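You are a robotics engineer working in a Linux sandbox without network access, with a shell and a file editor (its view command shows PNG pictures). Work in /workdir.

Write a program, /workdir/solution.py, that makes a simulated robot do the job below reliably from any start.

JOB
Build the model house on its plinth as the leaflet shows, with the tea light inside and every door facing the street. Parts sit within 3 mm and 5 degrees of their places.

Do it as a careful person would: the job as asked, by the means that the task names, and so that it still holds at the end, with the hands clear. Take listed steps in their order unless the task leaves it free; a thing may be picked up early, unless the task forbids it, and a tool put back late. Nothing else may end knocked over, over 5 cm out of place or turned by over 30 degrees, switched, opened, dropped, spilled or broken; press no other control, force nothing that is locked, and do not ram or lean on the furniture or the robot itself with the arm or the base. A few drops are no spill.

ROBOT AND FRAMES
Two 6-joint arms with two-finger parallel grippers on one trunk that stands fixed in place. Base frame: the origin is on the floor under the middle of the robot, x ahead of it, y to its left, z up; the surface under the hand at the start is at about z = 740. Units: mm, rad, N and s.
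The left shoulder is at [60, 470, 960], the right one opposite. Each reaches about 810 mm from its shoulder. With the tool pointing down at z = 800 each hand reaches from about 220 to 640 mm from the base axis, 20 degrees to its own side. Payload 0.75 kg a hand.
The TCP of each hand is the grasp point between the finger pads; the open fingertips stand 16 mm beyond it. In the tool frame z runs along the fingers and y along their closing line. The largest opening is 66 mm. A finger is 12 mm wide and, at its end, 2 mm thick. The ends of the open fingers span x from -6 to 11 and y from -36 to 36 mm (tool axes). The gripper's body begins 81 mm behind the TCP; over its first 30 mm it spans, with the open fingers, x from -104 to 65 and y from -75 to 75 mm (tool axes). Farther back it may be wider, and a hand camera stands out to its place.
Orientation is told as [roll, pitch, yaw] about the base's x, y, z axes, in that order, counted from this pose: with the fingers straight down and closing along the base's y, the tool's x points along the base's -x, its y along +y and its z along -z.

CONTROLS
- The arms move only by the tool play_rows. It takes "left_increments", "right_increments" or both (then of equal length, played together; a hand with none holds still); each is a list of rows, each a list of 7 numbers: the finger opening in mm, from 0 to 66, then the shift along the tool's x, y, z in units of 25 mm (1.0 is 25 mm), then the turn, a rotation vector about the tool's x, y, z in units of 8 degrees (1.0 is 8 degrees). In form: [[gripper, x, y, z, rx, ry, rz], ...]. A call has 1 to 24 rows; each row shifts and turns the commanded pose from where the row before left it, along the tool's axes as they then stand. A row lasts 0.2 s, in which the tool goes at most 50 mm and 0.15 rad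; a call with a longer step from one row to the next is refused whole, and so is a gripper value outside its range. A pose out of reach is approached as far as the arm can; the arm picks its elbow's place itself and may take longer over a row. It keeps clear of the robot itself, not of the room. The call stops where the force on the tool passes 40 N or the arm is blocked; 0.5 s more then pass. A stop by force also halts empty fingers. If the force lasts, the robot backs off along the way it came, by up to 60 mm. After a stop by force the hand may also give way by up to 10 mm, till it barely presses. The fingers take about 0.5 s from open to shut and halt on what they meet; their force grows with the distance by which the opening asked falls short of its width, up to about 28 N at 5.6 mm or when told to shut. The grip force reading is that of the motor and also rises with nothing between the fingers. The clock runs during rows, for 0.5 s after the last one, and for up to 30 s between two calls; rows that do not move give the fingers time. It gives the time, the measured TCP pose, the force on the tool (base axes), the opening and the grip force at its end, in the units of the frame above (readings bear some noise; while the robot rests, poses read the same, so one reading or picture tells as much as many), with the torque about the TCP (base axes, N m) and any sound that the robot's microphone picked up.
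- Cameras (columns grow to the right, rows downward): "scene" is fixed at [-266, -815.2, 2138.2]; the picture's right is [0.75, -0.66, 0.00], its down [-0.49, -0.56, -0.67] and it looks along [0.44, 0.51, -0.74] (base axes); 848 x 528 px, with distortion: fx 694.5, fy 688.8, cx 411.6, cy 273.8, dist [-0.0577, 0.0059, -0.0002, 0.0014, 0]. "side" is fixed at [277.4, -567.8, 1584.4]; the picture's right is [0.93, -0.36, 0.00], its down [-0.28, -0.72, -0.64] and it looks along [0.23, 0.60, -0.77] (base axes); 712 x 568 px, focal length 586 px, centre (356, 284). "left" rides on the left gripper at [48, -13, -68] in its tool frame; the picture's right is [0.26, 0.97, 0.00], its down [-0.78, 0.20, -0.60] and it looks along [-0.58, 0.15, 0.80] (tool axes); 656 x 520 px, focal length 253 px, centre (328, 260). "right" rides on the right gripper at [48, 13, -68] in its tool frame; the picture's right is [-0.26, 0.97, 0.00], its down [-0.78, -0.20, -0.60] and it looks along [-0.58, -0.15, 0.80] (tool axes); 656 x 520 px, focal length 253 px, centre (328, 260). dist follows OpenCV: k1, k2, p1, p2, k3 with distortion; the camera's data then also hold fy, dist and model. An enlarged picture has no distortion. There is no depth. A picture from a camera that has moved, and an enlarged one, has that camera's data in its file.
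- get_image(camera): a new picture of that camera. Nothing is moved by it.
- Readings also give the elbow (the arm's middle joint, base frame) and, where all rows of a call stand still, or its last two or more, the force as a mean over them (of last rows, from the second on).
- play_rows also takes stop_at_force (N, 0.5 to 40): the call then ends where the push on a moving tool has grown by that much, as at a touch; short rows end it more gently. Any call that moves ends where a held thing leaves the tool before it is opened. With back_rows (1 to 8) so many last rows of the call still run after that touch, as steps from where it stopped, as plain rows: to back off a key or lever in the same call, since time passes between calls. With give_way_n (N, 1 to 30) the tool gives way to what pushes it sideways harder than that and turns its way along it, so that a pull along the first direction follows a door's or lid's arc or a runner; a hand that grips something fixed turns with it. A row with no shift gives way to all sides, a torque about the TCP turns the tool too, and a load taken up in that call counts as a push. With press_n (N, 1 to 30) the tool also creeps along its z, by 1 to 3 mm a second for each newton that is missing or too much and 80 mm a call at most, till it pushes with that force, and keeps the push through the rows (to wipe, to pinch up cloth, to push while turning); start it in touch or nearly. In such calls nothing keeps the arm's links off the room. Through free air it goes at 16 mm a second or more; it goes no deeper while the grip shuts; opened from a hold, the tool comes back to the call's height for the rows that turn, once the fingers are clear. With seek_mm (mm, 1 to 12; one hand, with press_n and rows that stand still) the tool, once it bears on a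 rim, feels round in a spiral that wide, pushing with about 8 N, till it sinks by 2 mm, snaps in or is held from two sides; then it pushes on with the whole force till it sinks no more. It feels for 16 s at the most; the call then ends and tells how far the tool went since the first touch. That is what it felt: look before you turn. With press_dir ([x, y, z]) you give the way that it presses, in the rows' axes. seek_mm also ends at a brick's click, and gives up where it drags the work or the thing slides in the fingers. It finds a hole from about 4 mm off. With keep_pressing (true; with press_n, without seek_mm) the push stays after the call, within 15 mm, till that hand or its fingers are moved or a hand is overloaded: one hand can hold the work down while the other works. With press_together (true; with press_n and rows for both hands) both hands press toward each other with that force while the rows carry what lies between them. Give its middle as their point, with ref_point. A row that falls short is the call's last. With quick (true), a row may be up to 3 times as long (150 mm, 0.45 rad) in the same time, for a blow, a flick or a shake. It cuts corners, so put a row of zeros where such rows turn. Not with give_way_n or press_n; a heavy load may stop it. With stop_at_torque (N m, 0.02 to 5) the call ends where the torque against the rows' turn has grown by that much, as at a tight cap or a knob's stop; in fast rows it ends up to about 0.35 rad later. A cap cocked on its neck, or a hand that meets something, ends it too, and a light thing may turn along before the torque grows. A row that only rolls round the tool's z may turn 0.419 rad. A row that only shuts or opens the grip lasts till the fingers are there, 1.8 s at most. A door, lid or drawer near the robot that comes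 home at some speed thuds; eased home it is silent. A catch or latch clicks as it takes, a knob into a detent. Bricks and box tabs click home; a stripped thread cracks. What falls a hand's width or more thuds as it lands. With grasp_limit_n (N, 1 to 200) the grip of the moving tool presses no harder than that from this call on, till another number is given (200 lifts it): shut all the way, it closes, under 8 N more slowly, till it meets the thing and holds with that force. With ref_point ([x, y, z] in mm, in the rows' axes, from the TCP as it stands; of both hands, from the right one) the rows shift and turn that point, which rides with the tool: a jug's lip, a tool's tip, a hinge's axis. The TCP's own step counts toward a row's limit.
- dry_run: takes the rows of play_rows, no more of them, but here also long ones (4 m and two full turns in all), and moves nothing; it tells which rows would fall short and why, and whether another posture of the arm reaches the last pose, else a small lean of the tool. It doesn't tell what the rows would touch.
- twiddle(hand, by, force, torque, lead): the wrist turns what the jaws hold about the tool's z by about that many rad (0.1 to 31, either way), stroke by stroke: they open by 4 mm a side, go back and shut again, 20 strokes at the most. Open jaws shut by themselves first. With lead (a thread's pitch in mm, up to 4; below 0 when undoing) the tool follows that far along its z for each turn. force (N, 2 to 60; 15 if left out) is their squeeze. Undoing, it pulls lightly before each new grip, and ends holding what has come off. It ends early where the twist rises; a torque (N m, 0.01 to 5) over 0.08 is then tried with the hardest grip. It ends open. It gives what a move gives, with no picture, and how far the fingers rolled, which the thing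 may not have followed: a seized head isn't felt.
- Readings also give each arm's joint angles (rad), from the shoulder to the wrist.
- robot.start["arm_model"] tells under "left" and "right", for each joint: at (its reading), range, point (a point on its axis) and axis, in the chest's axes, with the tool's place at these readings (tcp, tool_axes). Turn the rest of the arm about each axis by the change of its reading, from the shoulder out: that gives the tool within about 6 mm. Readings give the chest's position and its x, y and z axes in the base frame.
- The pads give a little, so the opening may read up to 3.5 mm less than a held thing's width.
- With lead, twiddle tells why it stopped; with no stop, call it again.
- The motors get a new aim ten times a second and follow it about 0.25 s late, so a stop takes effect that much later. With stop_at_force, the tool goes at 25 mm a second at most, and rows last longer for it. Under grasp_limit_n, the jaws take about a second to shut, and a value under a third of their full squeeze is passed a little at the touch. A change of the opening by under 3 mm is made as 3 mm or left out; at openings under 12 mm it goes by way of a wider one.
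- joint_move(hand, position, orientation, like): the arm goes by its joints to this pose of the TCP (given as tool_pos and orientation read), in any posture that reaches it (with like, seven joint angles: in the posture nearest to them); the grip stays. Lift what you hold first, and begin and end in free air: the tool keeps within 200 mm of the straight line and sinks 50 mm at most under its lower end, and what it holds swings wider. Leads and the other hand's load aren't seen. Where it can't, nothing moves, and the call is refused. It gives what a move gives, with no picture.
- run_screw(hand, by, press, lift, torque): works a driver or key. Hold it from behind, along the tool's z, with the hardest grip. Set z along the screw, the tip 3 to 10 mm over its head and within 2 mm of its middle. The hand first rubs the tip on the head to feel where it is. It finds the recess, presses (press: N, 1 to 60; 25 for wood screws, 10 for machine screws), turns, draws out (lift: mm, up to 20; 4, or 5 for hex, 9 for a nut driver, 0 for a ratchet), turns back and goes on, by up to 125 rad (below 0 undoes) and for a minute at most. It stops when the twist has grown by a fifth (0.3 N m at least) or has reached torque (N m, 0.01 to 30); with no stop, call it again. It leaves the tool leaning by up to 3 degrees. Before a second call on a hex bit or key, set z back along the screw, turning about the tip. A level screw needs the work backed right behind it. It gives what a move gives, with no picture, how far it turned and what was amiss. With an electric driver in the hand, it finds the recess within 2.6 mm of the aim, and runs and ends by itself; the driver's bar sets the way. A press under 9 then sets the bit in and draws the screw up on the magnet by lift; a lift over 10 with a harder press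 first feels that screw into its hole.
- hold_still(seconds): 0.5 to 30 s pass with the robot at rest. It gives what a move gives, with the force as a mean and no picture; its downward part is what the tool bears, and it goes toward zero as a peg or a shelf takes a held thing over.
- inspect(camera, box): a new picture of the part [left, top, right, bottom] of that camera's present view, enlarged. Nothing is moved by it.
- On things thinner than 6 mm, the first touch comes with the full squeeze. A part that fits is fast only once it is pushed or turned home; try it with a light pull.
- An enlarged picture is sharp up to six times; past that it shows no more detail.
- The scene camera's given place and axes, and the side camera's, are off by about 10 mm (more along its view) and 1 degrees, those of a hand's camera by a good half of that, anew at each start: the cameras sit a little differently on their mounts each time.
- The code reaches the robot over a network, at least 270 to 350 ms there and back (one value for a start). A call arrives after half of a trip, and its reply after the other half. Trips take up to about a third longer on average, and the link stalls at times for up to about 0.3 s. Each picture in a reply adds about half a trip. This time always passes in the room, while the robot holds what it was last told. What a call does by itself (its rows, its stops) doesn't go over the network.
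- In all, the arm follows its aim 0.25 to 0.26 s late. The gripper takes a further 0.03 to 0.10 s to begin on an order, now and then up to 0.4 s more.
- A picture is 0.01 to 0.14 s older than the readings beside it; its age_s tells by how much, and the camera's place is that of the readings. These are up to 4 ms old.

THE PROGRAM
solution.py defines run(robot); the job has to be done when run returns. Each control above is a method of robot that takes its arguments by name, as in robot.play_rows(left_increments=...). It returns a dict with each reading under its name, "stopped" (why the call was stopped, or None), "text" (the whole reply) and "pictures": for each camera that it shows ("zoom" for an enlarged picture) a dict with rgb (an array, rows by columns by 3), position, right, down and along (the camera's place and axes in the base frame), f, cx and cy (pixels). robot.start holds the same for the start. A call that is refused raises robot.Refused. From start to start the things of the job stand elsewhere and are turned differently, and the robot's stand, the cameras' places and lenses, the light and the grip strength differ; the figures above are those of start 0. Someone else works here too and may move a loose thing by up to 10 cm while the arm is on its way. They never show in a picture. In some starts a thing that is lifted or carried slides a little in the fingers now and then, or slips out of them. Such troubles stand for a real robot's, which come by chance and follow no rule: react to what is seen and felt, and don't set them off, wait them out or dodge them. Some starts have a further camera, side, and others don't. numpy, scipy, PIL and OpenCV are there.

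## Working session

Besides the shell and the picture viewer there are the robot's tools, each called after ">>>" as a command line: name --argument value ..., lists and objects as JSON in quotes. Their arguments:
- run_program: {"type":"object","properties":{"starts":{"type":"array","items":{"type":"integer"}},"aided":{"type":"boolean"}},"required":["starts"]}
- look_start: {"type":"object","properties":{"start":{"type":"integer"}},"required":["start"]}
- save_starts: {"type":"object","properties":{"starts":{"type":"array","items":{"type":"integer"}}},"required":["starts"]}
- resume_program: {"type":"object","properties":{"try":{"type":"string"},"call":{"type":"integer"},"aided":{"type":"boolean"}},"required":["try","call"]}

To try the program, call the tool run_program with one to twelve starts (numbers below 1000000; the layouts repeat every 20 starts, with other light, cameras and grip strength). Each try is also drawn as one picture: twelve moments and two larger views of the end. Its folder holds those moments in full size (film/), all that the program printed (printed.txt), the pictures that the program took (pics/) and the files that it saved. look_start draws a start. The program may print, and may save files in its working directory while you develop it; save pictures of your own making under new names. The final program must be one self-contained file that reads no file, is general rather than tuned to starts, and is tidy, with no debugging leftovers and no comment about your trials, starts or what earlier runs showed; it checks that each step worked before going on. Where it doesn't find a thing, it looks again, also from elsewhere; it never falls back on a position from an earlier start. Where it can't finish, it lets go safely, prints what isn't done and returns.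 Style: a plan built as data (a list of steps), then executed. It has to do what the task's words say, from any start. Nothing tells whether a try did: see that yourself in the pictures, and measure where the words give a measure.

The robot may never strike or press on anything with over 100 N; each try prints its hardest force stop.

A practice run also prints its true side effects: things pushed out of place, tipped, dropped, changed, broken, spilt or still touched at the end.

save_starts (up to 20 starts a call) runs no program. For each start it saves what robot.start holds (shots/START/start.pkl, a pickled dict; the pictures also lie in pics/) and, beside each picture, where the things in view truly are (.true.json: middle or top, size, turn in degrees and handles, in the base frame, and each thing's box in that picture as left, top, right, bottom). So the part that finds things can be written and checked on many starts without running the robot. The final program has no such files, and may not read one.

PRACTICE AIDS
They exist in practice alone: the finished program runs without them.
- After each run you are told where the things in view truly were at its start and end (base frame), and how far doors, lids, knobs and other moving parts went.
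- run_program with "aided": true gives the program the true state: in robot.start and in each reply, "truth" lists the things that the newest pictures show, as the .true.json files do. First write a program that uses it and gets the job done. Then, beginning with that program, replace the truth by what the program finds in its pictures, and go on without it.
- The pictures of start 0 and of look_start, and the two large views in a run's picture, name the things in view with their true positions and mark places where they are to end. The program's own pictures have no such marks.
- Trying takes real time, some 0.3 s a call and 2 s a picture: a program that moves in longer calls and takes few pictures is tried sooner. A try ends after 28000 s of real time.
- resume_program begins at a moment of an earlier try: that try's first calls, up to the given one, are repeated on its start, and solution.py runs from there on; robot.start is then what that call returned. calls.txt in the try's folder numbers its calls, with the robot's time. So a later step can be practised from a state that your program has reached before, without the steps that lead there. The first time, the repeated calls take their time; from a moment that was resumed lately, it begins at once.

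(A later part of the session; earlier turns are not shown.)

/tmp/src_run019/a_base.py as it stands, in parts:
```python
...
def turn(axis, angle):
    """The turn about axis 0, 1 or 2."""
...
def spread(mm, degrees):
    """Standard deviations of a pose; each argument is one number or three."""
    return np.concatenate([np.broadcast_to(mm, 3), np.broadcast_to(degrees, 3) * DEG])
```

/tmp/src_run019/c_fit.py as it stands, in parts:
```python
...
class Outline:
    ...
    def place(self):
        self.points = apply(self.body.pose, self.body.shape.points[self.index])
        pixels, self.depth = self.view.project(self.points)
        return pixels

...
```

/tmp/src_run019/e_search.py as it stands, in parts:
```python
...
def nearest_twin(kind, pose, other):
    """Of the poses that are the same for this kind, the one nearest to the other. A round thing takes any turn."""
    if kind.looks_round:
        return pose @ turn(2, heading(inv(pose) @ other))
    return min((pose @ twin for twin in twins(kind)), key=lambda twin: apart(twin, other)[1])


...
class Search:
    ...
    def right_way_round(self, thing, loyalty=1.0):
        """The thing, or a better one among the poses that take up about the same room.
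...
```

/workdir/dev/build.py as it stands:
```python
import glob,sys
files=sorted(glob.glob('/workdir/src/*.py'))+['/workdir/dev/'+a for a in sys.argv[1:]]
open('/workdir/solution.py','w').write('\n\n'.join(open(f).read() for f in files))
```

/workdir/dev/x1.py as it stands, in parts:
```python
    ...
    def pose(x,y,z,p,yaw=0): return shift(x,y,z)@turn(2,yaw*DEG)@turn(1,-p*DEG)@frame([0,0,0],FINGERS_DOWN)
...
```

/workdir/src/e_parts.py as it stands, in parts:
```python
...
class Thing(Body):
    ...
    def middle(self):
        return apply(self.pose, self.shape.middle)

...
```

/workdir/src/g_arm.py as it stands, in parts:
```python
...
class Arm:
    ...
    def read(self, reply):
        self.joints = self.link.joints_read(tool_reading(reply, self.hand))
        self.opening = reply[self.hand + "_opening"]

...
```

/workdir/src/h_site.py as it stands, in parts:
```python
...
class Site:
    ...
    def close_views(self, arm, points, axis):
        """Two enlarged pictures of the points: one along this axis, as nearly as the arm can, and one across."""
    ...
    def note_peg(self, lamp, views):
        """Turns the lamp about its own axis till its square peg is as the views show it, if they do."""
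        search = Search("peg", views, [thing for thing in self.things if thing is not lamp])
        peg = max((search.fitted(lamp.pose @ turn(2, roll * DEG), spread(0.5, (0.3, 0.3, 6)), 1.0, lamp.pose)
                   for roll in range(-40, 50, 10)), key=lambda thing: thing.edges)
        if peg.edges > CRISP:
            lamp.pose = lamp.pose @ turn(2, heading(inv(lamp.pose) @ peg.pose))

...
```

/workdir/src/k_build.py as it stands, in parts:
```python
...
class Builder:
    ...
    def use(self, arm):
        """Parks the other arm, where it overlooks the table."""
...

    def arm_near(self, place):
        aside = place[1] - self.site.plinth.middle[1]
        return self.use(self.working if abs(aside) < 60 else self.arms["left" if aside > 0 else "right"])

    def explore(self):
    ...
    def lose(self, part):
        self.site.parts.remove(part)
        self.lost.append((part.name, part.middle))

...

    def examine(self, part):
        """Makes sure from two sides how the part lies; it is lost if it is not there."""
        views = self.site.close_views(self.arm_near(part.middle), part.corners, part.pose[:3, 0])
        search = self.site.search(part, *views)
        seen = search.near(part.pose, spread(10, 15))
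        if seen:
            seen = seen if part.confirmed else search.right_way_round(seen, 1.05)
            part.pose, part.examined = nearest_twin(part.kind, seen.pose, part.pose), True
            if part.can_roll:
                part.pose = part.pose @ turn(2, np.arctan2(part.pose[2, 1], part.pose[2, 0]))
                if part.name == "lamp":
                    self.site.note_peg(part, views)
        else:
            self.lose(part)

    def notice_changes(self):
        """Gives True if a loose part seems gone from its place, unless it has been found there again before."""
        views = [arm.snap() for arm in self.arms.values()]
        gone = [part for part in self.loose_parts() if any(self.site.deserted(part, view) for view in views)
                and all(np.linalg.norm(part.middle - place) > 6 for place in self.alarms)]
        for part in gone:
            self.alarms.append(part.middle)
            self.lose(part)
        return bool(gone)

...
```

View /tmp/m.png

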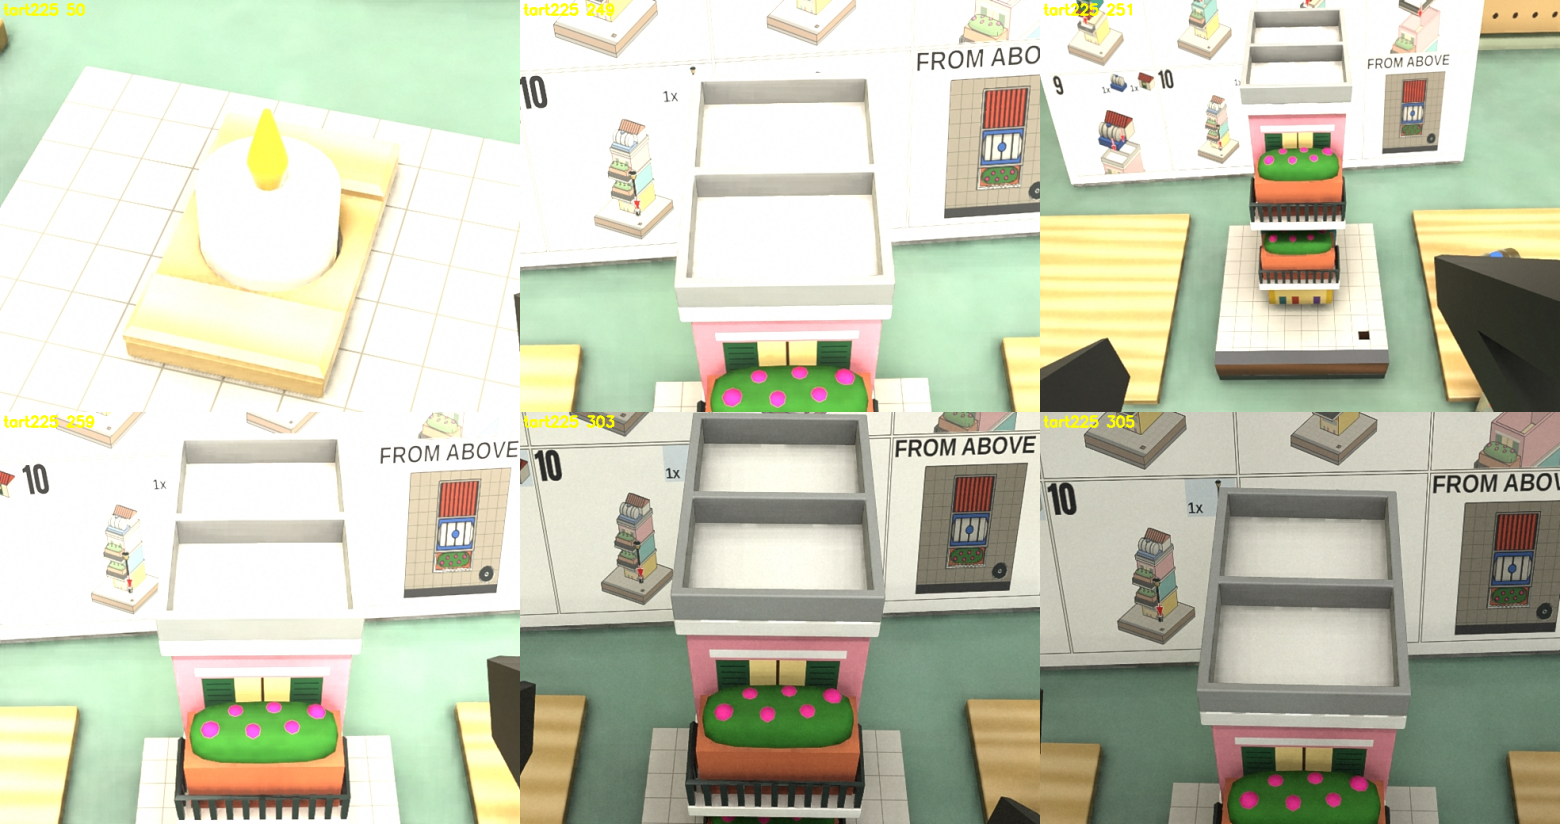

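```bash
cd /workdir && cat src/h_site.py; bash dev/n.sh 026_start70025 680 760 190 | head -60
```

```text
# ----------------------------------------------------------------------------------------------
# What is where on the table
# ----------------------------------------------------------------------------------------------

PLINTH_SIGHTS = (40, 60, 380, 170), (110, 55, 280, -150), (90, 40, 280, 0), (-10, 40, 280, 0), (-10, 40, 330, -150)
SURVEY_SIGHTS = (-30, 55, 400, 180), (10, 75, 400, -160), (50, 55, 400, 180)
Area = namedtuple("Area", "views low high")


class Site:
    def __init__(self, arms):
        self.arms, self.plinth = arms, None
        self.fixtures, self.parts = [], []
        self.unexplored = [Thing("unexplored", shift(*AHEAD))]

    @property
    def things(self):
        return self.fixtures + self.parts

    def obstacles(self, but=None):
        left, right = (self.arms[hand].link.true_shoulder[:3, 3] for hand in ("left", "right"))
        stand = Thing("stand", shift(*(left + right) / 2) @ turn(2, np.arctan2(right[0] - left[0], left[1] - right[1])))
        return [thing for thing in (*self.things, *self.unexplored, stand) if thing is not but]

    def search(self, part, *views):
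        return Search(part.name, views, [thing for thing in self.things if thing is not part])

    def level(self, places):
        """The height of the table, or of the board or plinth on it, at these places."""
        levels = np.full(len(places), TABLE_HEIGHT + (BOARD_HEIGHT / 2 if self.unexplored else 0))
        for thing in self.fixtures:
            if thing.name in ("board", "plinth"):
                middle, half = thing.kind.solids[0, :3], thing.kind.solids[0, 3:6]
                over = (np.abs(apply(inv(thing.pose), places) - middle)[:, :2] < half[:2]).all(1)
                levels[over] = thing.pose[2, 3] + middle[2] + half[2]
        return levels

    def look(self, arm, target, sight, points=None, margin=0.0):
        """A picture of the target. A viewpoint that the arm fails to reach stays shunned."""
        goal = arm.viewpoint(target, sight, self.obstacles())
        arm.shunned.append(goal)
        arm.travel(goal, self.obstacles())
        arm.shunned.pop()
        return arm.snap(points, margin)

    def calibrate(self, arm):
        """Looks at the plinth from several sides, to find it and to learn the arm's faults."""
        pavings = []
        for looks, sight in enumerate(PLINTH_SIGHTS * 2):
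            target = self.plinth.middle if self.plinth else AHEAD
            view = self.look(arm, target, sight, self.plinth.corners if pavings else None, 45)
            if not pavings:
                view.paving = likely_paving(view.rgb)
            search = Search("plinth", [view])
            reach = 90 if self.plinth else 140 + 15 * looks
            rough = search.at_rest(target - reach, target + reach, lambda places: TABLE_HEIGHT)
            seen = search.best(rough, spread(12, 4), 40)
            if not seen or seen.quality < CONVINCING + 0.1:
                continue
            if not self.plinth:
                level = shift(*seen.pose[:2, 3], TABLE_HEIGHT + PLINTH_HEIGHT) @ turn(2, heading(seen.pose))
                self.plinth = Thing("plinth", level)
                self.fixtures += [self.plinth, Thing("surround", level)]
            view.pose = self.plinth.pose @ inv(seen.pose) @ view.pose
            fit([view.believe(spread(10, 3))], [self.plinth], reach=0.6)
            arm.link.learn(arm.joints, view.pose, view.covariance)
            pavings.append(self.paving_in(view))
            arm.paving = np.median(pavings, 0)
            if len(pavings) == len(PLINTH_SIGHTS):
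                return
        if len(pavings) < 3:
            raise Mishap(f"the {arm.hand} camera does not make out the plinth")

    def paving_in(self, view):
        shape = self.plinth.shape
        spots = apply(self.plinth.pose, shape.spots[shape.spot_materials == MATERIALS.index("paving")])
        pixels = view.project(spots[view.sees(spots, [self.plinth])])[0]
        return np.median(tints(lookup(view.rgb, pixels[None])[0]), 0)

    def survey(self, arm, middle, half, height=0):
        """Pictures from three sides of a square of the table, and of the room up to this height over it."""
        low, high = middle - [half, half, 0], middle + [half, half, height]
        corners = grid(*zip(low, high + 60 * Z))
        target = middle + (10 + height / 2) * Z
        return Area([self.look(arm, target, sight, corners, 20) for sight in SURVEY_SIGHTS], low, high)

    def close_views(self, arm, points, axis):
        """Two enlarged pictures of the points: one along this axis, as nearly as the arm can, and one across."""
        middle = (points.min(0) + points.max(0)) / 2
        outward = middle - arm.link.true_shoulder[:3, 3]
        azimuth, along = (-arm.side * np.arctan2(way[1], way[0]) / DEG for way in (outward, axis))
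        aside = (along - azimuth + 90) % 180 - 90
        distance = 190 + np.linalg.norm(points - middle, axis=1).max()
        return [self.look(arm, middle, (azimuth + angle, dip, distance, 180), points, 22).believe(spread(0.6, 0.1))
                for angle, dip in ((aside - np.copysign(65, aside), 55), (aside, 40))]

    def shows(self, part, views):
        """Whether enough of the part is in sight to judge it by."""
        spots = apply(part.pose, part.shape.spots[:600])
        return sum(view.sees(spots, self.things).mean() for view in views) * part.shape.area > 1200

    def deserted(self, part, view):
        """Whether the view shows bare table or board where the part should be."""
        shape, bare = part.shape, [MATERIALS.index(name) for name in ("table", "wood")]
        spots, materials = apply(part.pose, shape.spots[:600]), shape.spot_materials[:600]
        shown = view.sees(spots, self.things) & ~np.isin(materials, [*bare, MATERIALS.index("steel")])
        columns, rows = np.rint(view.project(spots[shown])[0]).astype(int).T
        empty = cv2.erode((EVIDENCE[bare].max(0) > 0.5)[view.codes].astype(np.uint8), np.ones((5, 5))) > 0
        vacant = empty[rows, columns] & (EVIDENCE[materials[shown], view.codes[rows, columns]] < 0)
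        return vacant.sum() > 15 + 0.3 * len(vacant)

    def offer(self, name, area):
        """The best match for the named thing in the area, if it is a convincing one."""
        search = Search(name, area.views, self.things, [thing for thing in self.things if thing.name != "board"])
        if area.high[2] > area.low[2]:
            thing = search.best(search.anywhere(area.low, area.high), spread(5, 12), 20)
        else:
            rough = search.at_rest(area.low, area.high, self.level)
            thing = search.best(rough, spread(5, 10 if search.kind.pinches else (0.1, 0.1, 6)), 6)
        if thing and thing.quality > CONVINCING and thing.colour > 0.3 and not self.overlaps(thing):
            return thing
        return None

    def overlaps(self, thing):
        """Whether the thing would reach into a known part."""
        spots = apply(thing.pose, thing.shape.spots[:300])
        return any((distance_to(part.kind.solids, apply(inv(part.pose), spots)) < 0.5).mean() > 0.3
                   for part in self.parts)

    def census(self, names, areas):
        """Finds the named things in the areas, the plainest first. Gives the names of those not found."""
        missing, offers = list(names), {}
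        while missing:
            for key in itertools.product(dict.fromkeys(missing), range(len(areas))):
                if key not in offers:
                    offers[key] = self.offer(key[0], areas[key[1]])
            key = max(offers, key=lambda key: offers[key].quality if offers[key] else 0)
            found = offers[key]
            if not found:
                break
            (self.parts if found.kind.pinches else self.fixtures).append(found)
            if found.name == "lamp" and found.pose[2, 2] > 0.98 and apart(found.pose, self.plinth.pose)[0] > 110:
                self.note_holder(found, areas[key[1]].views)
            missing.remove(found.name)
            offers = {key: offer for key, offer in offers.items() if key[0] in missing and not (
                offer and np.linalg.norm(offer.middle - found.middle) < offer.shape.radius + found.shape.radius)}
        return missing

    def note_peg(self, lamp, views):
        """Turns the lamp about its own axis till its square peg is as the views show it, if they do."""
        search = Search("peg", views, [thing for thing in self.things if thing is not lamp])
        peg = max((search.fitted(lamp.pose @ turn(2, roll * DEG), spread(0.5, (0.3, 0.3, 6)), 1.0, lamp.pose)
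                   for roll in range(-40, 50, 10)), key=lambda thing: thing.edges)
        if peg.edges > CRISP:
            lamp.pose = lamp.pose @ turn(2, heading(inv(lamp.pose) @ peg.pose))

    def note_holder(self, lamp, views):
        """Adds the block that the lamp stands in. Its square shows how the lamp's hidden peg is turned."""
        self.fixtures = [thing for thing in self.fixtures if thing.name != "holder"]
        search, foot = Search("holder", views, self.things), shift(*lamp.pose[:3, 3] - 2 * Z)
        holder = max((search.fitted(foot @ turn(2, yaw * DEG), spread(0.7, (0.3, 0.3, 8)), 1.5)
                      for yaw in range(0, 90, 10)), key=lambda thing: thing.edges)
        lamp.pose = shift(*lamp.pose[:3, 3]) @ turn(2, heading(holder.pose))
        self.fixtures.append(holder)
[680 1723s]   fingers 0 -> 46.4
[682 1725s]  view194 hand hut 0.62/0.81 slid [-0.6 -0.1 -0.5] [ 0.   0.4 -0.3]
[686 1739s]  view195 hand hut 0.85/0.80 slid [ 0.   0.1 -0. ] [-0.1 -0.2 -0.1]
[686 1739s]   support [0. 0. 0.] [0. 0. 0.] reckoned [-1.   0.8 -0.6] [ 0.  -0.2 -0.2]
[691 1748s]   pressed [ 0.  -0.3  0.7]
[693 1752s]   fingers 63.0 -> 63.2
[699 1770s]  view197 hut 0.91/0.81 moved [-2.   0.5 -0.6] [ 0.4  1.2 -0.2]
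[699 1770s]  NOT IN PLACE stair hut [-2.9  0.3 -0.2] [ 0.3  0.9 -0.5]
[705 1793s]  IN PLACE roof [-1.1  1.4 -1.1] [ 0.3 -0.3 -0.6]
[705 1793s]  IN PLACE upper trough [-1.4 -0.1 -0.4] [-0.3  0.2 -0.3]
[705 1793s]  IN PLACE lower trough [-0.5  0.6  0.6] [ 1.  -1.   1.1]
[705 1793s]   hidden tea light
[705 1793s]  CHECKED house, open: ['stair hut'] view199
[705 1793s] PLAN stair hut : hut [587.9 -21.7 940.2] y-1 t1 right w47 at [-8.  0. 21.] 69^ 70^ skew 0 cost 19 FINAL
[709 1797s]  view202 hut 0.88/0.82 moved [-0.3  0.1  0.8] [-0.1 -0.2 -0. ]
[711 1801s]  view203 last hut 0.95/0.83 moved [ 0.1 -0.1 -0.2] [ 0.  -0.2 -0.1]
[714 1806s]   fingers 0 -> 46.0
[716 1809s]  view204 hand hut 0.92/0.83 slid [2.3 0.1 2. ] [-0.3  0.5  0.5]
[719 1812s]  view205 hand hut 0.93/0.83 slid [-0.1 -0.   0.1] [-0.  -0.3  0. ]
[719 1812s]   support [0. 0. 0.] [0. 0. 0.] reckoned [-1.1  1.4 -0.7] [-0.  -0.2 -0.1]
[728 1828s]   pressed [1.9 1.2 1.9]
[733 1837s]   fingers 63.0 -> 63.2
[740 1861s]  view207 hut 0.89/0.82 moved [-1.6  0.9 -4.5] [-0.8  1.3  0.7]
[740 1861s]  NOT IN PLACE stair hut [-0.8  2.6  0.2] [0.1 0.8 0.7]
[746 1884s]  IN PLACE roof [ 0.2  2.4 -1.1] [0.3 0.1 0.2]
[746 1884s]  IN PLACE upper trough [-1.   0.3 -0.5] [-0.5  0.4 -0.4]
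[746 1884s]   hidden tea light
[746 1884s]  CHECKED house, open: ['lower trough'] view209
[752 1908s]  view211 trough 0.42/0.73 moved [-1.   1.3  0.1] [0.5 3.4 0.1]
[752 1908s]  IN PLACE lower trough [-1.   1.3  0.1] [0.5 3.4 0.1]
[752 1908s]  IN PLACE upper floor [0. 0. 0.] [0. 0. 0.]
[752 1908s]  IN PLACE pink storey [0. 0. 0.] [0. 0. 0.]
[752 1908s]  IN PLACE upper trough [0. 0. 0.] [0. 0. 0.]
[752 1908s]  IN PLACE roof [0. 0. 0.] [0. 0. 0.]
[752 1908s]  NOT IN PLACE stair hut [-0.8  2.6  0.2] [0.1 0.8 0.7]
[752 1908s] PLAN stair hut : hut [590.  -19.4 940.6] y1 t1 right w47 at [-8.  0. 21.] 69^ 70^ skew 0 cost 19 FINAL
[756 1911s]  view214 hut 0.88/0.83 moved [-0.5  0.1  0.5] [-0.1 -0.2 -0.1]
[758 1915s]  view215 last hut 0.95/0.82 moved [ 0.4 -0.4 -0.7] [ 0.  -0.1 -0. ]
```

```bash
cd /workdir && grep -h "NOT IN PLACE" runs/01[4-7]_*/notes.txt runs/025_*/notes.txt runs/026_*/notes.txt | cut -c1-120 | head -40; ls -d runs/01[4-7]_* runs/025_* runs/026_* | wc -l; grep -c "NOT IN PLACE" runs/01[4-7]_*/notes.txt runs/025_*/notes.txt runs/026_*/notes.txt | grep -v ":0"; cat src/c_fit.py
```

```text
[165 472s]  NOT IN PLACE shop [-0.2  0.5 -0.6] [ -0.2  -0.2 179.9]
[699 1770s]  NOT IN PLACE stair hut [-2.9  0.3 -0.2] [ 0.3  0.9 -0.5]
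[740 1861s]  NOT IN PLACE stair hut [-0.8  2.6  0.2] [0.1 0.8 0.7]
[752 1908s]  NOT IN PLACE stair hut [-0.8  2.6  0.2] [0.1 0.8 0.7]
35
runs/014_start12/notes.txt:1
runs/026_start70025/notes.txt:3
# ----------------------------------------------------------------------------------------------
# Fitting shapes to pictures
# ----------------------------------------------------------------------------------------------

class Body:
    """Something with a pose, and with a belief about that pose (None: it is taken as known)."""

    def __init__(self, shape, pose, doubt=None):
        self.shape, self.pose = shape, pose
        self.believe(doubt)

    def believe(self, doubt, about=None):
        """The doubt holds in the frame about; by default in base axes at the body's origin."""
        self.expected, self.doubt = self.pose, doubt
        if doubt is not None:
            about = shift(*self.pose[:3, 3]) if about is None else about
            axes, levers = about[:3, :3].T, np.cross(np.eye(3), (about - self.pose)[:3, 3]).T
            scaled = np.block([[axes, axes @ levers], [0 * axes, axes]]) / doubt[:, None]
            self.weight = scaled.T @ scaled
        return self


class View(Body):
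    """A picture; its pose is the camera's."""

    def __init__(self, picture, pose, doubt=None, screens=(), paving=USUAL_PAVING):
        super().__init__(None, pose, doubt)
        self.rgb, self.f = picture["rgb"], picture["f"]
        self.centre = np.array([picture["cx"], picture["cy"]]) - 0.5
        self.size = np.array(self.rgb.shape[1::-1])
        self.screens, self.paving = screens, paving
        self.layers = {}

    def project(self, points):
        local = (points - self.pose[:3, 3]) @ self.pose[:3, :3]
        depth = np.maximum(local[..., 2], 1e-3)
        return local[..., :2] * (self.f / depth)[..., None] + self.centre, depth

    def contains(self, pixels, border=2):
        return ((pixels > border) & (pixels < self.size - 1 - border)).all(-1)

    def tones(self, blur):
        """The picture on a scale that gives shaded edges their due."""
        if blur not in self.layers:
            tones = np.log(self.rgb.astype(np.float32) + 25)
            self.layers[blur] = cv2.GaussianBlur(tones, (0, 0), blur)
        return self.layers[blur]

    @cached_property
    def codes(self):
        return tint_codes(tints(cv2.GaussianBlur(self.rgb, (0, 0), 0.6)) - self.paving)

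    def blockers(self, bodies):
        """The bodies and the hand's own fingers, as shapes with poses."""
        fingers = [(shape, self.pose @ seat) for shape, seat in self.screens]
        return [(body.shape, body.pose) for body in bodies] + fingers

    def codes_beside(self, bodies):
        """The tint codes, blank along the border and where the bodies or the fingers account for them."""
        codes = np.pad(self.codes[1:-1, 1:-1], 1, constant_values=UNSEEN)
        for shape, pose in self.blockers(bodies):
            pixels, depth = self.project(apply(pose, np.concatenate([shape.corners, shape.points])))
            if (depth > 5).sum() > 2:
                hull = cv2.convexHull(np.rint(pixels[depth > 5]).astype(np.int32))
                covered = cv2.fillConvexPoly(np.zeros(codes.shape, np.uint8), hull, 1) > 0
                codes[covered & ~shape.foreign[codes]] = UNSEEN
        return codes

    def sees(self, points, bodies):
        """Which points are in the picture, and behind neither a body nor the hand's own fingers."""
        seen = self.contains(self.project(points)[0])
        for shape, pose in self.blockers(bodies):
            local = inv(pose)
            seen[seen] = ~shape.hides(apply(local, self.pose[:3, 3]), apply(local, points[seen]))
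        return seen


def lookup(image, pixels):
    pixels = pixels.astype(np.float32)
    return cv2.remap(image, pixels[..., 0], pixels[..., 1], cv2.INTER_LINEAR, borderMode=cv2.BORDER_REPLICATE)


class Outline:
    """The edge samples of one body that one view shows, and the image edges near them."""

    def __init__(self, view, body, bodies):
        self.view, self.body = view, body
        shape = body.shape
        to_eye = unit(apply(inv(body.pose), view.pose[:3, 3]) - shape.points)
        left = np.einsum("nd,nd->n", to_eye, shape.left_normals)
        right = np.einsum("nd,nd->n", to_eye, shape.right_normals)
        shown = np.where(shape.kinds == ROUND, left * right < 0, np.maximum(left, right) > 0.1)
        shown &= np.abs(np.einsum("nd,nd->n", to_eye, shape.tangents)) < 0.96
        shown[shown] = view.sees(apply(body.pose, shape.points[shown]), bodies)
        self.index = np.flatnonzero(shown)

    def place(self):
        self.points = apply(self.body.pose, self.body.shape.points[self.index])
        pixels, self.depth = self.view.project(self.points)
        return pixels

    def search(self, reach):
        """Rates every place within reach (mm) across each edge sample as an image edge."""
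        view, shape = self.view, self.body.shape
        self.anchors = self.place()
        ahead = self.points + 0.1 * shape.tangents[self.index] @ self.body.pose[:3, :3].T
        along = unit(view.project(ahead)[0] - self.anchors)
        self.across = np.column_stack([-along[:, 1], along[:, 0]])
        self.scale = view.f / self.depth
        span = max(reach * np.median(self.scale), 3.0)
        stride = 1 if span < 24 else 2 if span < 60 else 3
        steps = np.arange(-int(span / stride) - 3, int(span / stride) + 4) * stride
        line = self.anchors[:, None] + steps[:, None] * self.across[:, None]
        tones = view.tones(0.6 * stride)
        profile = sum(lookup(tones, line + k * stride * along[:, None]) for k in (-2, -1, 0, 1, 2)) / 5
        step = np.linalg.norm(profile[:, 3:-1] - profile[:, 1:-3], axis=2)
        ridge = (profile[:, 4:] + profile[:, :-4] - 2 * profile[:, 2:-2]).mean(2) * 1.5
        strength = np.where((shape.kinds[self.index] == LINE)[:, None], np.maximum(ridge, 0), step)
        before, peak, after = strength[:, :-2], strength[:, 1:-1], strength[:, 2:]
        bend = np.maximum(2 * peak - before - after, 1e-6)
        self.offsets = steps[3:-3] + stride * np.clip(0.5 * (after - before) / bend, -0.5, 0.5)
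        self.merits = np.where((peak >= before) & (peak > after), peak ** 2 / (peak ** 2 + 0.08 ** 2), 0)
        self.merits *= view.contains(line[:, 3:-3], 1)

    def pull(self, width):
        """For each sample, the likely offset (px) of its image edge, and how sure the match is."""
        moved = np.einsum("nd,nd->n", self.place() - self.anchors, self.across)
        offsets = self.offsets - moved[:, None]
        self.widths = np.hypot(width * self.scale, 0.5)
        weights = self.merits * np.exp(-0.5 * (offsets / self.widths[:, None]) ** 2)
        total = weights.sum(1)
        return (weights * offsets).sum(1) / (total + 1e-9), total / (total + 0.15)

    def slopes(self):
        """How far (px) each sample moves across its edge for a shift of it in the base frame."""
        view = self.view
        slant = (view.project(self.points)[0] - view.centre) / view.f
        local = np.column_stack([self.across, -np.einsum("nd,nd->n", self.across, slant)])
        return local * (view.f / self.depth)[:, None] @ view.pose[:3, :3].T


def fit(views, bodies, others=(), reach=3.0, finest=0.15):
    """Moves the doubtful bodies and views till the bodies' edges lie on image edges.

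    The others only hide things. Gives the outlines, and leaves an error estimate on what moved.
    """
    free = [item for item in (*views, *bodies) if item.doubt is not None]
    slots = {id(item): slice(6 * i, 6 * i + 6) for i, item in enumerate(free)}
    widths = np.geomspace(reach, finest, max(2, int(np.log(reach / finest) / 0.45) + 2))
    outlines = []
    for level, width in enumerate(widths):
        if level % 2 == 0:
            outlines = [Outline(view, body, (*bodies, *others)) for view in views for body in bodies]
            outlines = [outline for outline in outlines if len(outline.index) > 3]
            for outline in outlines:
                outline.search(2.5 * width + 0.5)
        for _ in range(4):
            hessian, gradient = np.zeros((6 * len(free),) * 2), np.zeros(6 * len(free))
            for item in free:
                slot = slots[id(item)]
                hessian[slot, slot] += item.weight
                gradient[slot] += item.weight @ gap(item.expected, item.pose)
            for outline in outlines:
                offsets, sureness = outline.pull(width)
                slopes = outline.slopes()
                jacobian = np.zeros((len(offsets), len(gradient)))
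                for item, sign in (outline.body, 1), (outline.view, -1):
                    if item.doubt is not None:
                        levers = np.cross(outline.points - item.pose[:3, 3], slopes)
                        jacobian[:, slots[id(item)]] = sign * np.hstack([slopes, levers])
                weighted = jacobian.T * (0.25 * sureness / outline.widths ** 2)
                hessian += weighted @ jacobian
                gradient += weighted @ offsets
            covariance = np.linalg.inv(hessian)
            step = covariance @ gradient
            for item in free:
                item.pose = nudged(item.pose, 1.3 * step[slots[id(item)]])
    for item in free:
        item.covariance = covariance[slots[id(item)], slots[id(item)]]
    for outline in outlines:
        outline.support = outline.pull(finest)[1]
    return outlines
```

```bash
cd /workdir && python3 - <<'E'
p='src/k_build.py'; s=open(p).read()
old='''    def arm_near(self, place):
        aside = place[1] - self.site.plinth.middle[1]
        return self.use(self.working if abs(aside) < 60 else self.arms["left" if aside > 0 else "right"])
'''
new='''    def arms_near(self, place):
        """The arms that can look at this place, the handiest first."""
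        aside = place[1] - self.site.plinth.middle[1]
        near = [arm for arm in self.arms.values() if arm.side * aside > -60]
        return sorted(near, key=lambda arm: arm is not self.working)

    def arm_near(self, place):
        return self.use(self.arms_near(place)[0])
'''
assert old in s; s=s.replace(old,new)
old=s[s.index('    def examine(self, part):'):s.index('    def notice_changes')]
new='''    def examine(self, part):
        """Makes sure from two sides how the part lies; it is lost if no arm sees it there."""
        for arm in self.arms_near(part.middle):
            views = self.site.close_views(self.use(arm), part.corners, part.pose[:3, 0])
            search = self.site.search(part, *views)
            seen = search.near(part.pose, spread(10, 15))
            if seen:
                seen = seen if part.confirmed else search.right_way_round(seen, 1.05)
                part.pose, part.examined = nearest_twin(part.kind, seen.pose, part.pose), True
                if part.can_roll:
                    part.pose = part.pose @ turn(2, np.arctan2(part.pose[2, 1], part.pose[2, 0]))
                    if part.name == "lamp":
                        self.site.note_peg(part, views)
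                return
        self.lose(part)

'''
s=s.replace(old,new); open(p,'w').write(s)
E
grep -n "self.side" src/g_arm.py | head -3; cat src/g_arm.py
```

```text
22:        self.side = 1 if hand == "left" else -1
104:        if self.side * (tool[1, 3] - shoulder[1]) > 0:
105:            self.slide(frame([shoulder[0] + 280, shoulder[1] - self.side * 60, tool[2, 3]], tool[:3, :3]))
# ----------------------------------------------------------------------------------------------
# Moving an arm and taking pictures with it
# ----------------------------------------------------------------------------------------------

SHOULDER_LIFT = np.array([0.0, -1, 0, 0, 0, 0])
JOINT_PLAY = np.array([0.0045, 0, 0.006, 0, 0, 0])
PLAY_PER_REACH = np.array([0, 2.25e-5, 0, 0, 0, 0])
LEAST_STEP = np.array([0.0005, 0.002, 0.0025, 0, 0, 0])
AHEAD = np.array([550.0, 0.0, TABLE_HEIGHT])
CLEAR_SIGHT = turn(0, 0.36)
Load = namedtuple("Load", "thing grip width")
BRISK, CAREFUL, GENTLE = 44.0, 14.0, 6.0


class Mishap(Exception):
    """A step did not go as planned."""


class Arm:
    def __init__(self, robot, hand):
        self.robot, self.hand = robot, hand
        self.side = 1 if hand == "left" else -1
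        self.link = Linkage(robot.start, hand)
        self.asked, self.load, self.paving = WIDEST, None, USUAL_PAVING
        self.shunned = []
        self.read(robot.start)
        self.anchor()

    def read(self, reply):
        self.joints = self.link.joints_read(tool_reading(reply, self.hand))
        self.opening = reply[self.hand + "_opening"]

    @property
    def tool(self):
        return self.link.tool(self.joints)

    @property
    def holding(self):
        return self.load is not None and max(0.6, self.load.width - 6) < self.opening < self.load.width + 5

    def anchor(self):
        """Takes it that the arm is told to be where it is. Its sag from the command has to be learnt anew."""
        self.command, self.sag, self.sag_doubt = self.joints, np.zeros(6), 100.0

    def send(self, commands):
        """Plays one row for each set of joint angles. Gives False if the arm could not follow them all."""
        for first in range(0, len(commands), 24):
            rows = []
            for command in commands[first:first + 24]:
                step = inv(forward(self.command)) @ forward(command)
                spin = Rotation.from_matrix(step[:3, :3]).as_rotvec()
                rows.append([float(value) for value in (self.asked, *step[:3, 3] / 25, *spin / (8 * DEG))])
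                self.command = command
            try:
                reply = self.robot.play_rows(**{self.hand + "_increments": rows})
            except self.robot.Refused as refusal:
                self.anchor()
                raise Mishap(f"a move of the {self.hand} arm was refused: {refusal}") from refusal
            self.read(reply)
            if reply["stopped"]:
                self.anchor()
                raise Mishap(reply["stopped"])
            if "out of reach" in reply["text"]:
                self.anchor()
                return False
        return True

    def set_fingers(self, opening):
        self.asked = float(np.clip(opening, 0, WIDEST))
        self.send([self.command] * 2)

    def glide(self, stops, pace, touching=False):
        """Goes through the stops in joint space, leading each joint that is to turn by the play of its friction."""
        play = JOINT_PLAY + PLAY_PER_REACH * np.hypot(*forward(self.joints)[:2, 3])
        corners, start, here = [self.command], self.joints, self.joints
        for stop in stops:
            way = np.sign(stop - here) * (np.abs(stop - here) > LEAST_STEP)
            here, before = np.where(way != 0, stop, here), here
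            corners += [within_reach(joints - self.sag + way * play) for joints in (before, here)]
        if self.send(paced(corners, pace)) and not touching:
            lag = self.joints - self.command
            sag = np.where(way != 0, lag + way * play, np.clip(self.sag, lag - play, lag + play))
            self.sag_doubt += 0.1 + (np.abs(self.joints - start).max() / 0.06) ** 2
            self.sag_doubt /= self.sag_doubt + 1
            self.sag = self.sag + self.sag_doubt * (sag - self.sag)
        if apart(forward(self.joints), forward(here))[0] > 30:
            raise Mishap(f"the {self.hand} arm falls short")

    def relax(self):
        """Takes the push off whatever the hand touches."""
        self.glide([self.joints], GENTLE, touching=True)

    def slide(self, goal, pace=CAREFUL, touching=False):
        """Takes the tool straight to the goal."""
        start = self.tool
        step = gap(goal, start)
        count = int(np.linalg.norm(step[:3]) / 20) + 1
        stops = self.link.joints_for(np.array([nudged(start, step * (i + 1) / count) for i in range(count)]))
        self.glide(stops, pace, touching)

    def come_in(self):
        """Brings a hand that hangs outside its shoulder, where a wall or railing is near, in without turning it."""
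        tool, shoulder = self.tool, self.link.shoulder[:3, 3]
        if self.side * (tool[1, 3] - shoulder[1]) > 0:
            self.slide(frame([shoulder[0] + 280, shoulder[1] - self.side * 60, tool[2, 3]], tool[:3, :3]))

    def settle(self, goal, tolerance):
        """Brings the tool to the goal, correcting till it is within the tolerance (twice that in height)."""
        self.slide(shift(z=3) @ goal, GENTLE)
        for _ in range(4):
            self.slide(goal, GENTLE)
            if np.linalg.norm(gap(goal, self.tool)[:3] * [1, 1, 0.5]) < tolerance:
                break

    def offset(self, pose):
        """Where the held part is, counted from this pose."""
        return (self.tool @ self.load.grip - pose)[:3, 3]

    def carry_to(self, pose, height, pace=GENTLE, touching=False):
        """Takes the held part straight to this height over the pose."""
        self.slide(shift(z=height) @ pose @ inv(self.load.grip), pace, touching)

    def line_up(self, pose, height, tolerance):
        """Brings the held part to about this height over the pose, and there into line with it."""
        self.carry_to(pose, height + 4)
        for attempt in range(5):
            self.carry_to(pose, np.clip(self.offset(pose)[2], height - 1, height + 1) if attempt else height)
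            if np.hypot(*self.offset(pose)[:2]) < tolerance:
                break

    def press(self, pose, push, rim):
        """Lowers the held part to the pose, aiming deeper by the push (mm). Gives the height that is left.

        Where it sticks, the aim goes deeper still; but only a little as long as it may be resting on the rim.
        """
        height, extra = self.offset(pose)[2], 0
        for _ in range(11):
            self.carry_to(pose, max(-push, height - 5) - extra, touching=True)
            before, height = height, self.offset(pose)[2]
            extra = extra + 3 if before - height < 0.7 else max(0, extra - (before - height))
            if height < 1.2 + max(0, -push) or extra > (3 if height > 0.7 * rim or push < 0 else 9):
                break
        return height

    def bare_cloud(self, opening):
        return gripper_cloud(opening, [self.link.true_mount[:3, 3]])

    def cloud(self):
        """The gripper with what it holds."""
        points, extra = self.bare_cloud(self.opening)
        if self.load:
            held = apply(self.load.grip, self.load.thing.shape.points[::2])
            points, extra = np.concatenate([points, held]), np.concatenate([extra, np.zeros(len(held))])
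        return points, extra

    def route(self, goal, things):
        """The stops of a way to the goal that clears the things: as low as is safe, else as clear as can be."""
        cloud, ends, clutter = self.cloud(), (self.joints, goal), Thing("clutter", shift(*AHEAD))
        tools = [self.link.tool(joints) for joints in ends]
        wanted = min(20, *(clearance(cloud, [tool], things) - 1 for tool in tools))
        best = -np.inf, None
        for height, fold in itertools.product((0, 110, 140, 180, 220, 280, 340), (0, 0.5)):
            raised = [joints + SHOULDER_LIFT * max(0, TABLE_HEIGHT + height - tool[2, 3])
                      / np.hypot(*forward(joints)[:2, 3]) for joints, tool in zip(ends, tools)]
            middle = np.mean(raised, 0) + fold * np.array([0, -0.7, 1, 0, 0, 0])
            stops = [raised[0], middle, raised[1], goal]
            room = clearance(cloud, [self.link.tool(joints) for joints in paced([self.joints, *stops], 20)], things)
            high = clearance(cloud, [self.link.tool(joints) for joints in paced(stops[:3], 20)], [*things, clutter])
            if room >= wanted and high >= 20:
                return stops
            best = max(best, (min(room - wanted, high - 20), stops), key=lambda rated: rated[0])
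        if best[0] < -15:
            raise Mishap(f"the {self.hand} arm finds no clear way")
        return best[1]

    def travel(self, goal, things):
        self.glide(self.route(goal, things), BRISK)

    def viewpoint(self, target, sight, things):
        """Joint angles that show the target clear of the fingers, as nearly as can be from this sight.

        A sight is azimuth, dip, range and roll, as for the right arm; the left one mirrors it.
        """
        changes = sorted(itertools.product(range(-4, 5), range(-2, 3), range(-2, 3), range(-8, 10)),
                         key=lambda change: np.dot(change, change))
        cameras = [shift(*target) @ turn(2, -self.side * azimuth * DEG) @ turn(1, (90 + dip) * DEG)
                   @ shift(z=-distance) @ turn(2, (90 - self.side * roll) * DEG) @ inv(CLEAR_SIGHT)
                   for azimuth, dip, distance, roll in sight + np.array(changes) * (15, 10, 30, 20)]
        tools = np.array(cameras) @ inv(self.link.true_mount)
        joints, cloud = self.link.joints_for(tools), self.cloud()
        usable = workable(joints, 0.15)
        for blocked in self.shunned:
            usable &= np.abs(joints - blocked)[:, :5].max(1) > 0.3
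        for index in np.flatnonzero(usable):
            if clearance(cloud, tools[index][None], things) >= 15:
                return joints[index]
        raise Mishap(f"the {self.hand} camera finds no viewpoint")

    def snap(self, points=None, margin=0.0):
        """A picture, enlarged as far as it still holds the points with a margin (mm) around them."""
        camera = self.robot.start["pictures"][self.hand]
        box = zoom_box(View(camera, self.link.camera(self.joints)), points, margin)
        if box:
            picture = self.robot.inspect(camera=self.hand, box=box)["pictures"]["zoom"]
        else:
            picture = self.robot.get_image(camera=self.hand)["pictures"][self.hand]
        self.joints = self.link.joints_read(camera_reading(picture) @ inv(self.link.mount))
        screens = [(FINGER_SCREEN, inv(self.link.true_mount) @ seat) for seat in finger_seats(self.opening)]
        return View(picture, self.link.camera(self.joints), screens=screens, paving=self.paving)


def within_reach(joints):
    least = least_joints(joints) - [0, 0.03, 0.15, 0.1, 0.15, 0.05]
    return np.clip(joints, least, MOST + [0, 0.015, 0.02, 0.1, 0.05, 0.05])


def paced(corners, pace):
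    """Joint angles, one set a row, along the corners; the tool speeds up to the pace (mm a row) and slows again."""
    fine = np.concatenate([np.linspace(a, b, int(np.abs(b - a).max() / 0.05) + 2)[1:]
                           for a, b in zip([corners[0], *corners], corners)])
    fine[1:] = within_reach(fine[1:])
    poses = np.array([forward(joints) for joints in fine])
    shifts = np.linalg.norm(np.diff(poses[:, :3, 3], axis=0), axis=1)
    spins = np.linalg.norm(np.diff(poses[:, :3, :3], axis=0), axis=(1, 2)) / np.sqrt(2)
    effort = np.concatenate([[0], np.cumsum(np.maximum(shifts, 310 * spins) / pace + 1e-9)])
    for count in itertools.count(1):
        speeds = np.minimum(np.minimum(np.arange(count) + 1, count - np.arange(count)) / 2.5, 1)
        if speeds.sum() >= effort[-1]:
            break
    marks = np.cumsum(speeds) * effort[-1] / speeds.sum()
    return np.column_stack([np.interp(marks, effort, angles) for angles in fine.T])


def zoom_box(view, points, margin):
    if points is None:
        return None
    pixels, depth = view.project(points)
    border = (margin * view.f / np.maximum(depth, 20))[:, None]
    low, high = np.clip((pixels - border).min(0), 0, view.size), np.clip((pixels + border).max(0), 0, view.size)
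    share = max(0.2, *(high - low) / view.size)
    if share > 0.85:
        return None
    corner = np.clip((low + high - share * view.size) / 2, 0, (1 - share) * view.size)
    return [int(value) for value in (*corner, *(corner + share * view.size))]
```

```bash
cd /workdir && python3 dev/build.py && python3 -m py_compile solution.py && awk 'length>120' solution.py | wc -l && wc -l solution.py && grep -n "open(\|pickle\|truth\|print(" solution.py; cp solution.py /tmp/final_027.py; rm -rf /tmp/src_run027; cp -r src /tmp/src_run027; rm -f runs/025_*/log.pkl
```

```text
0
2138 solution.py
2115:                print(f"{type(fault).__name__}: {fault}.")
2138:    print(f"Not done: {', '.join(undone)}." if undone else "The house is built.")
```

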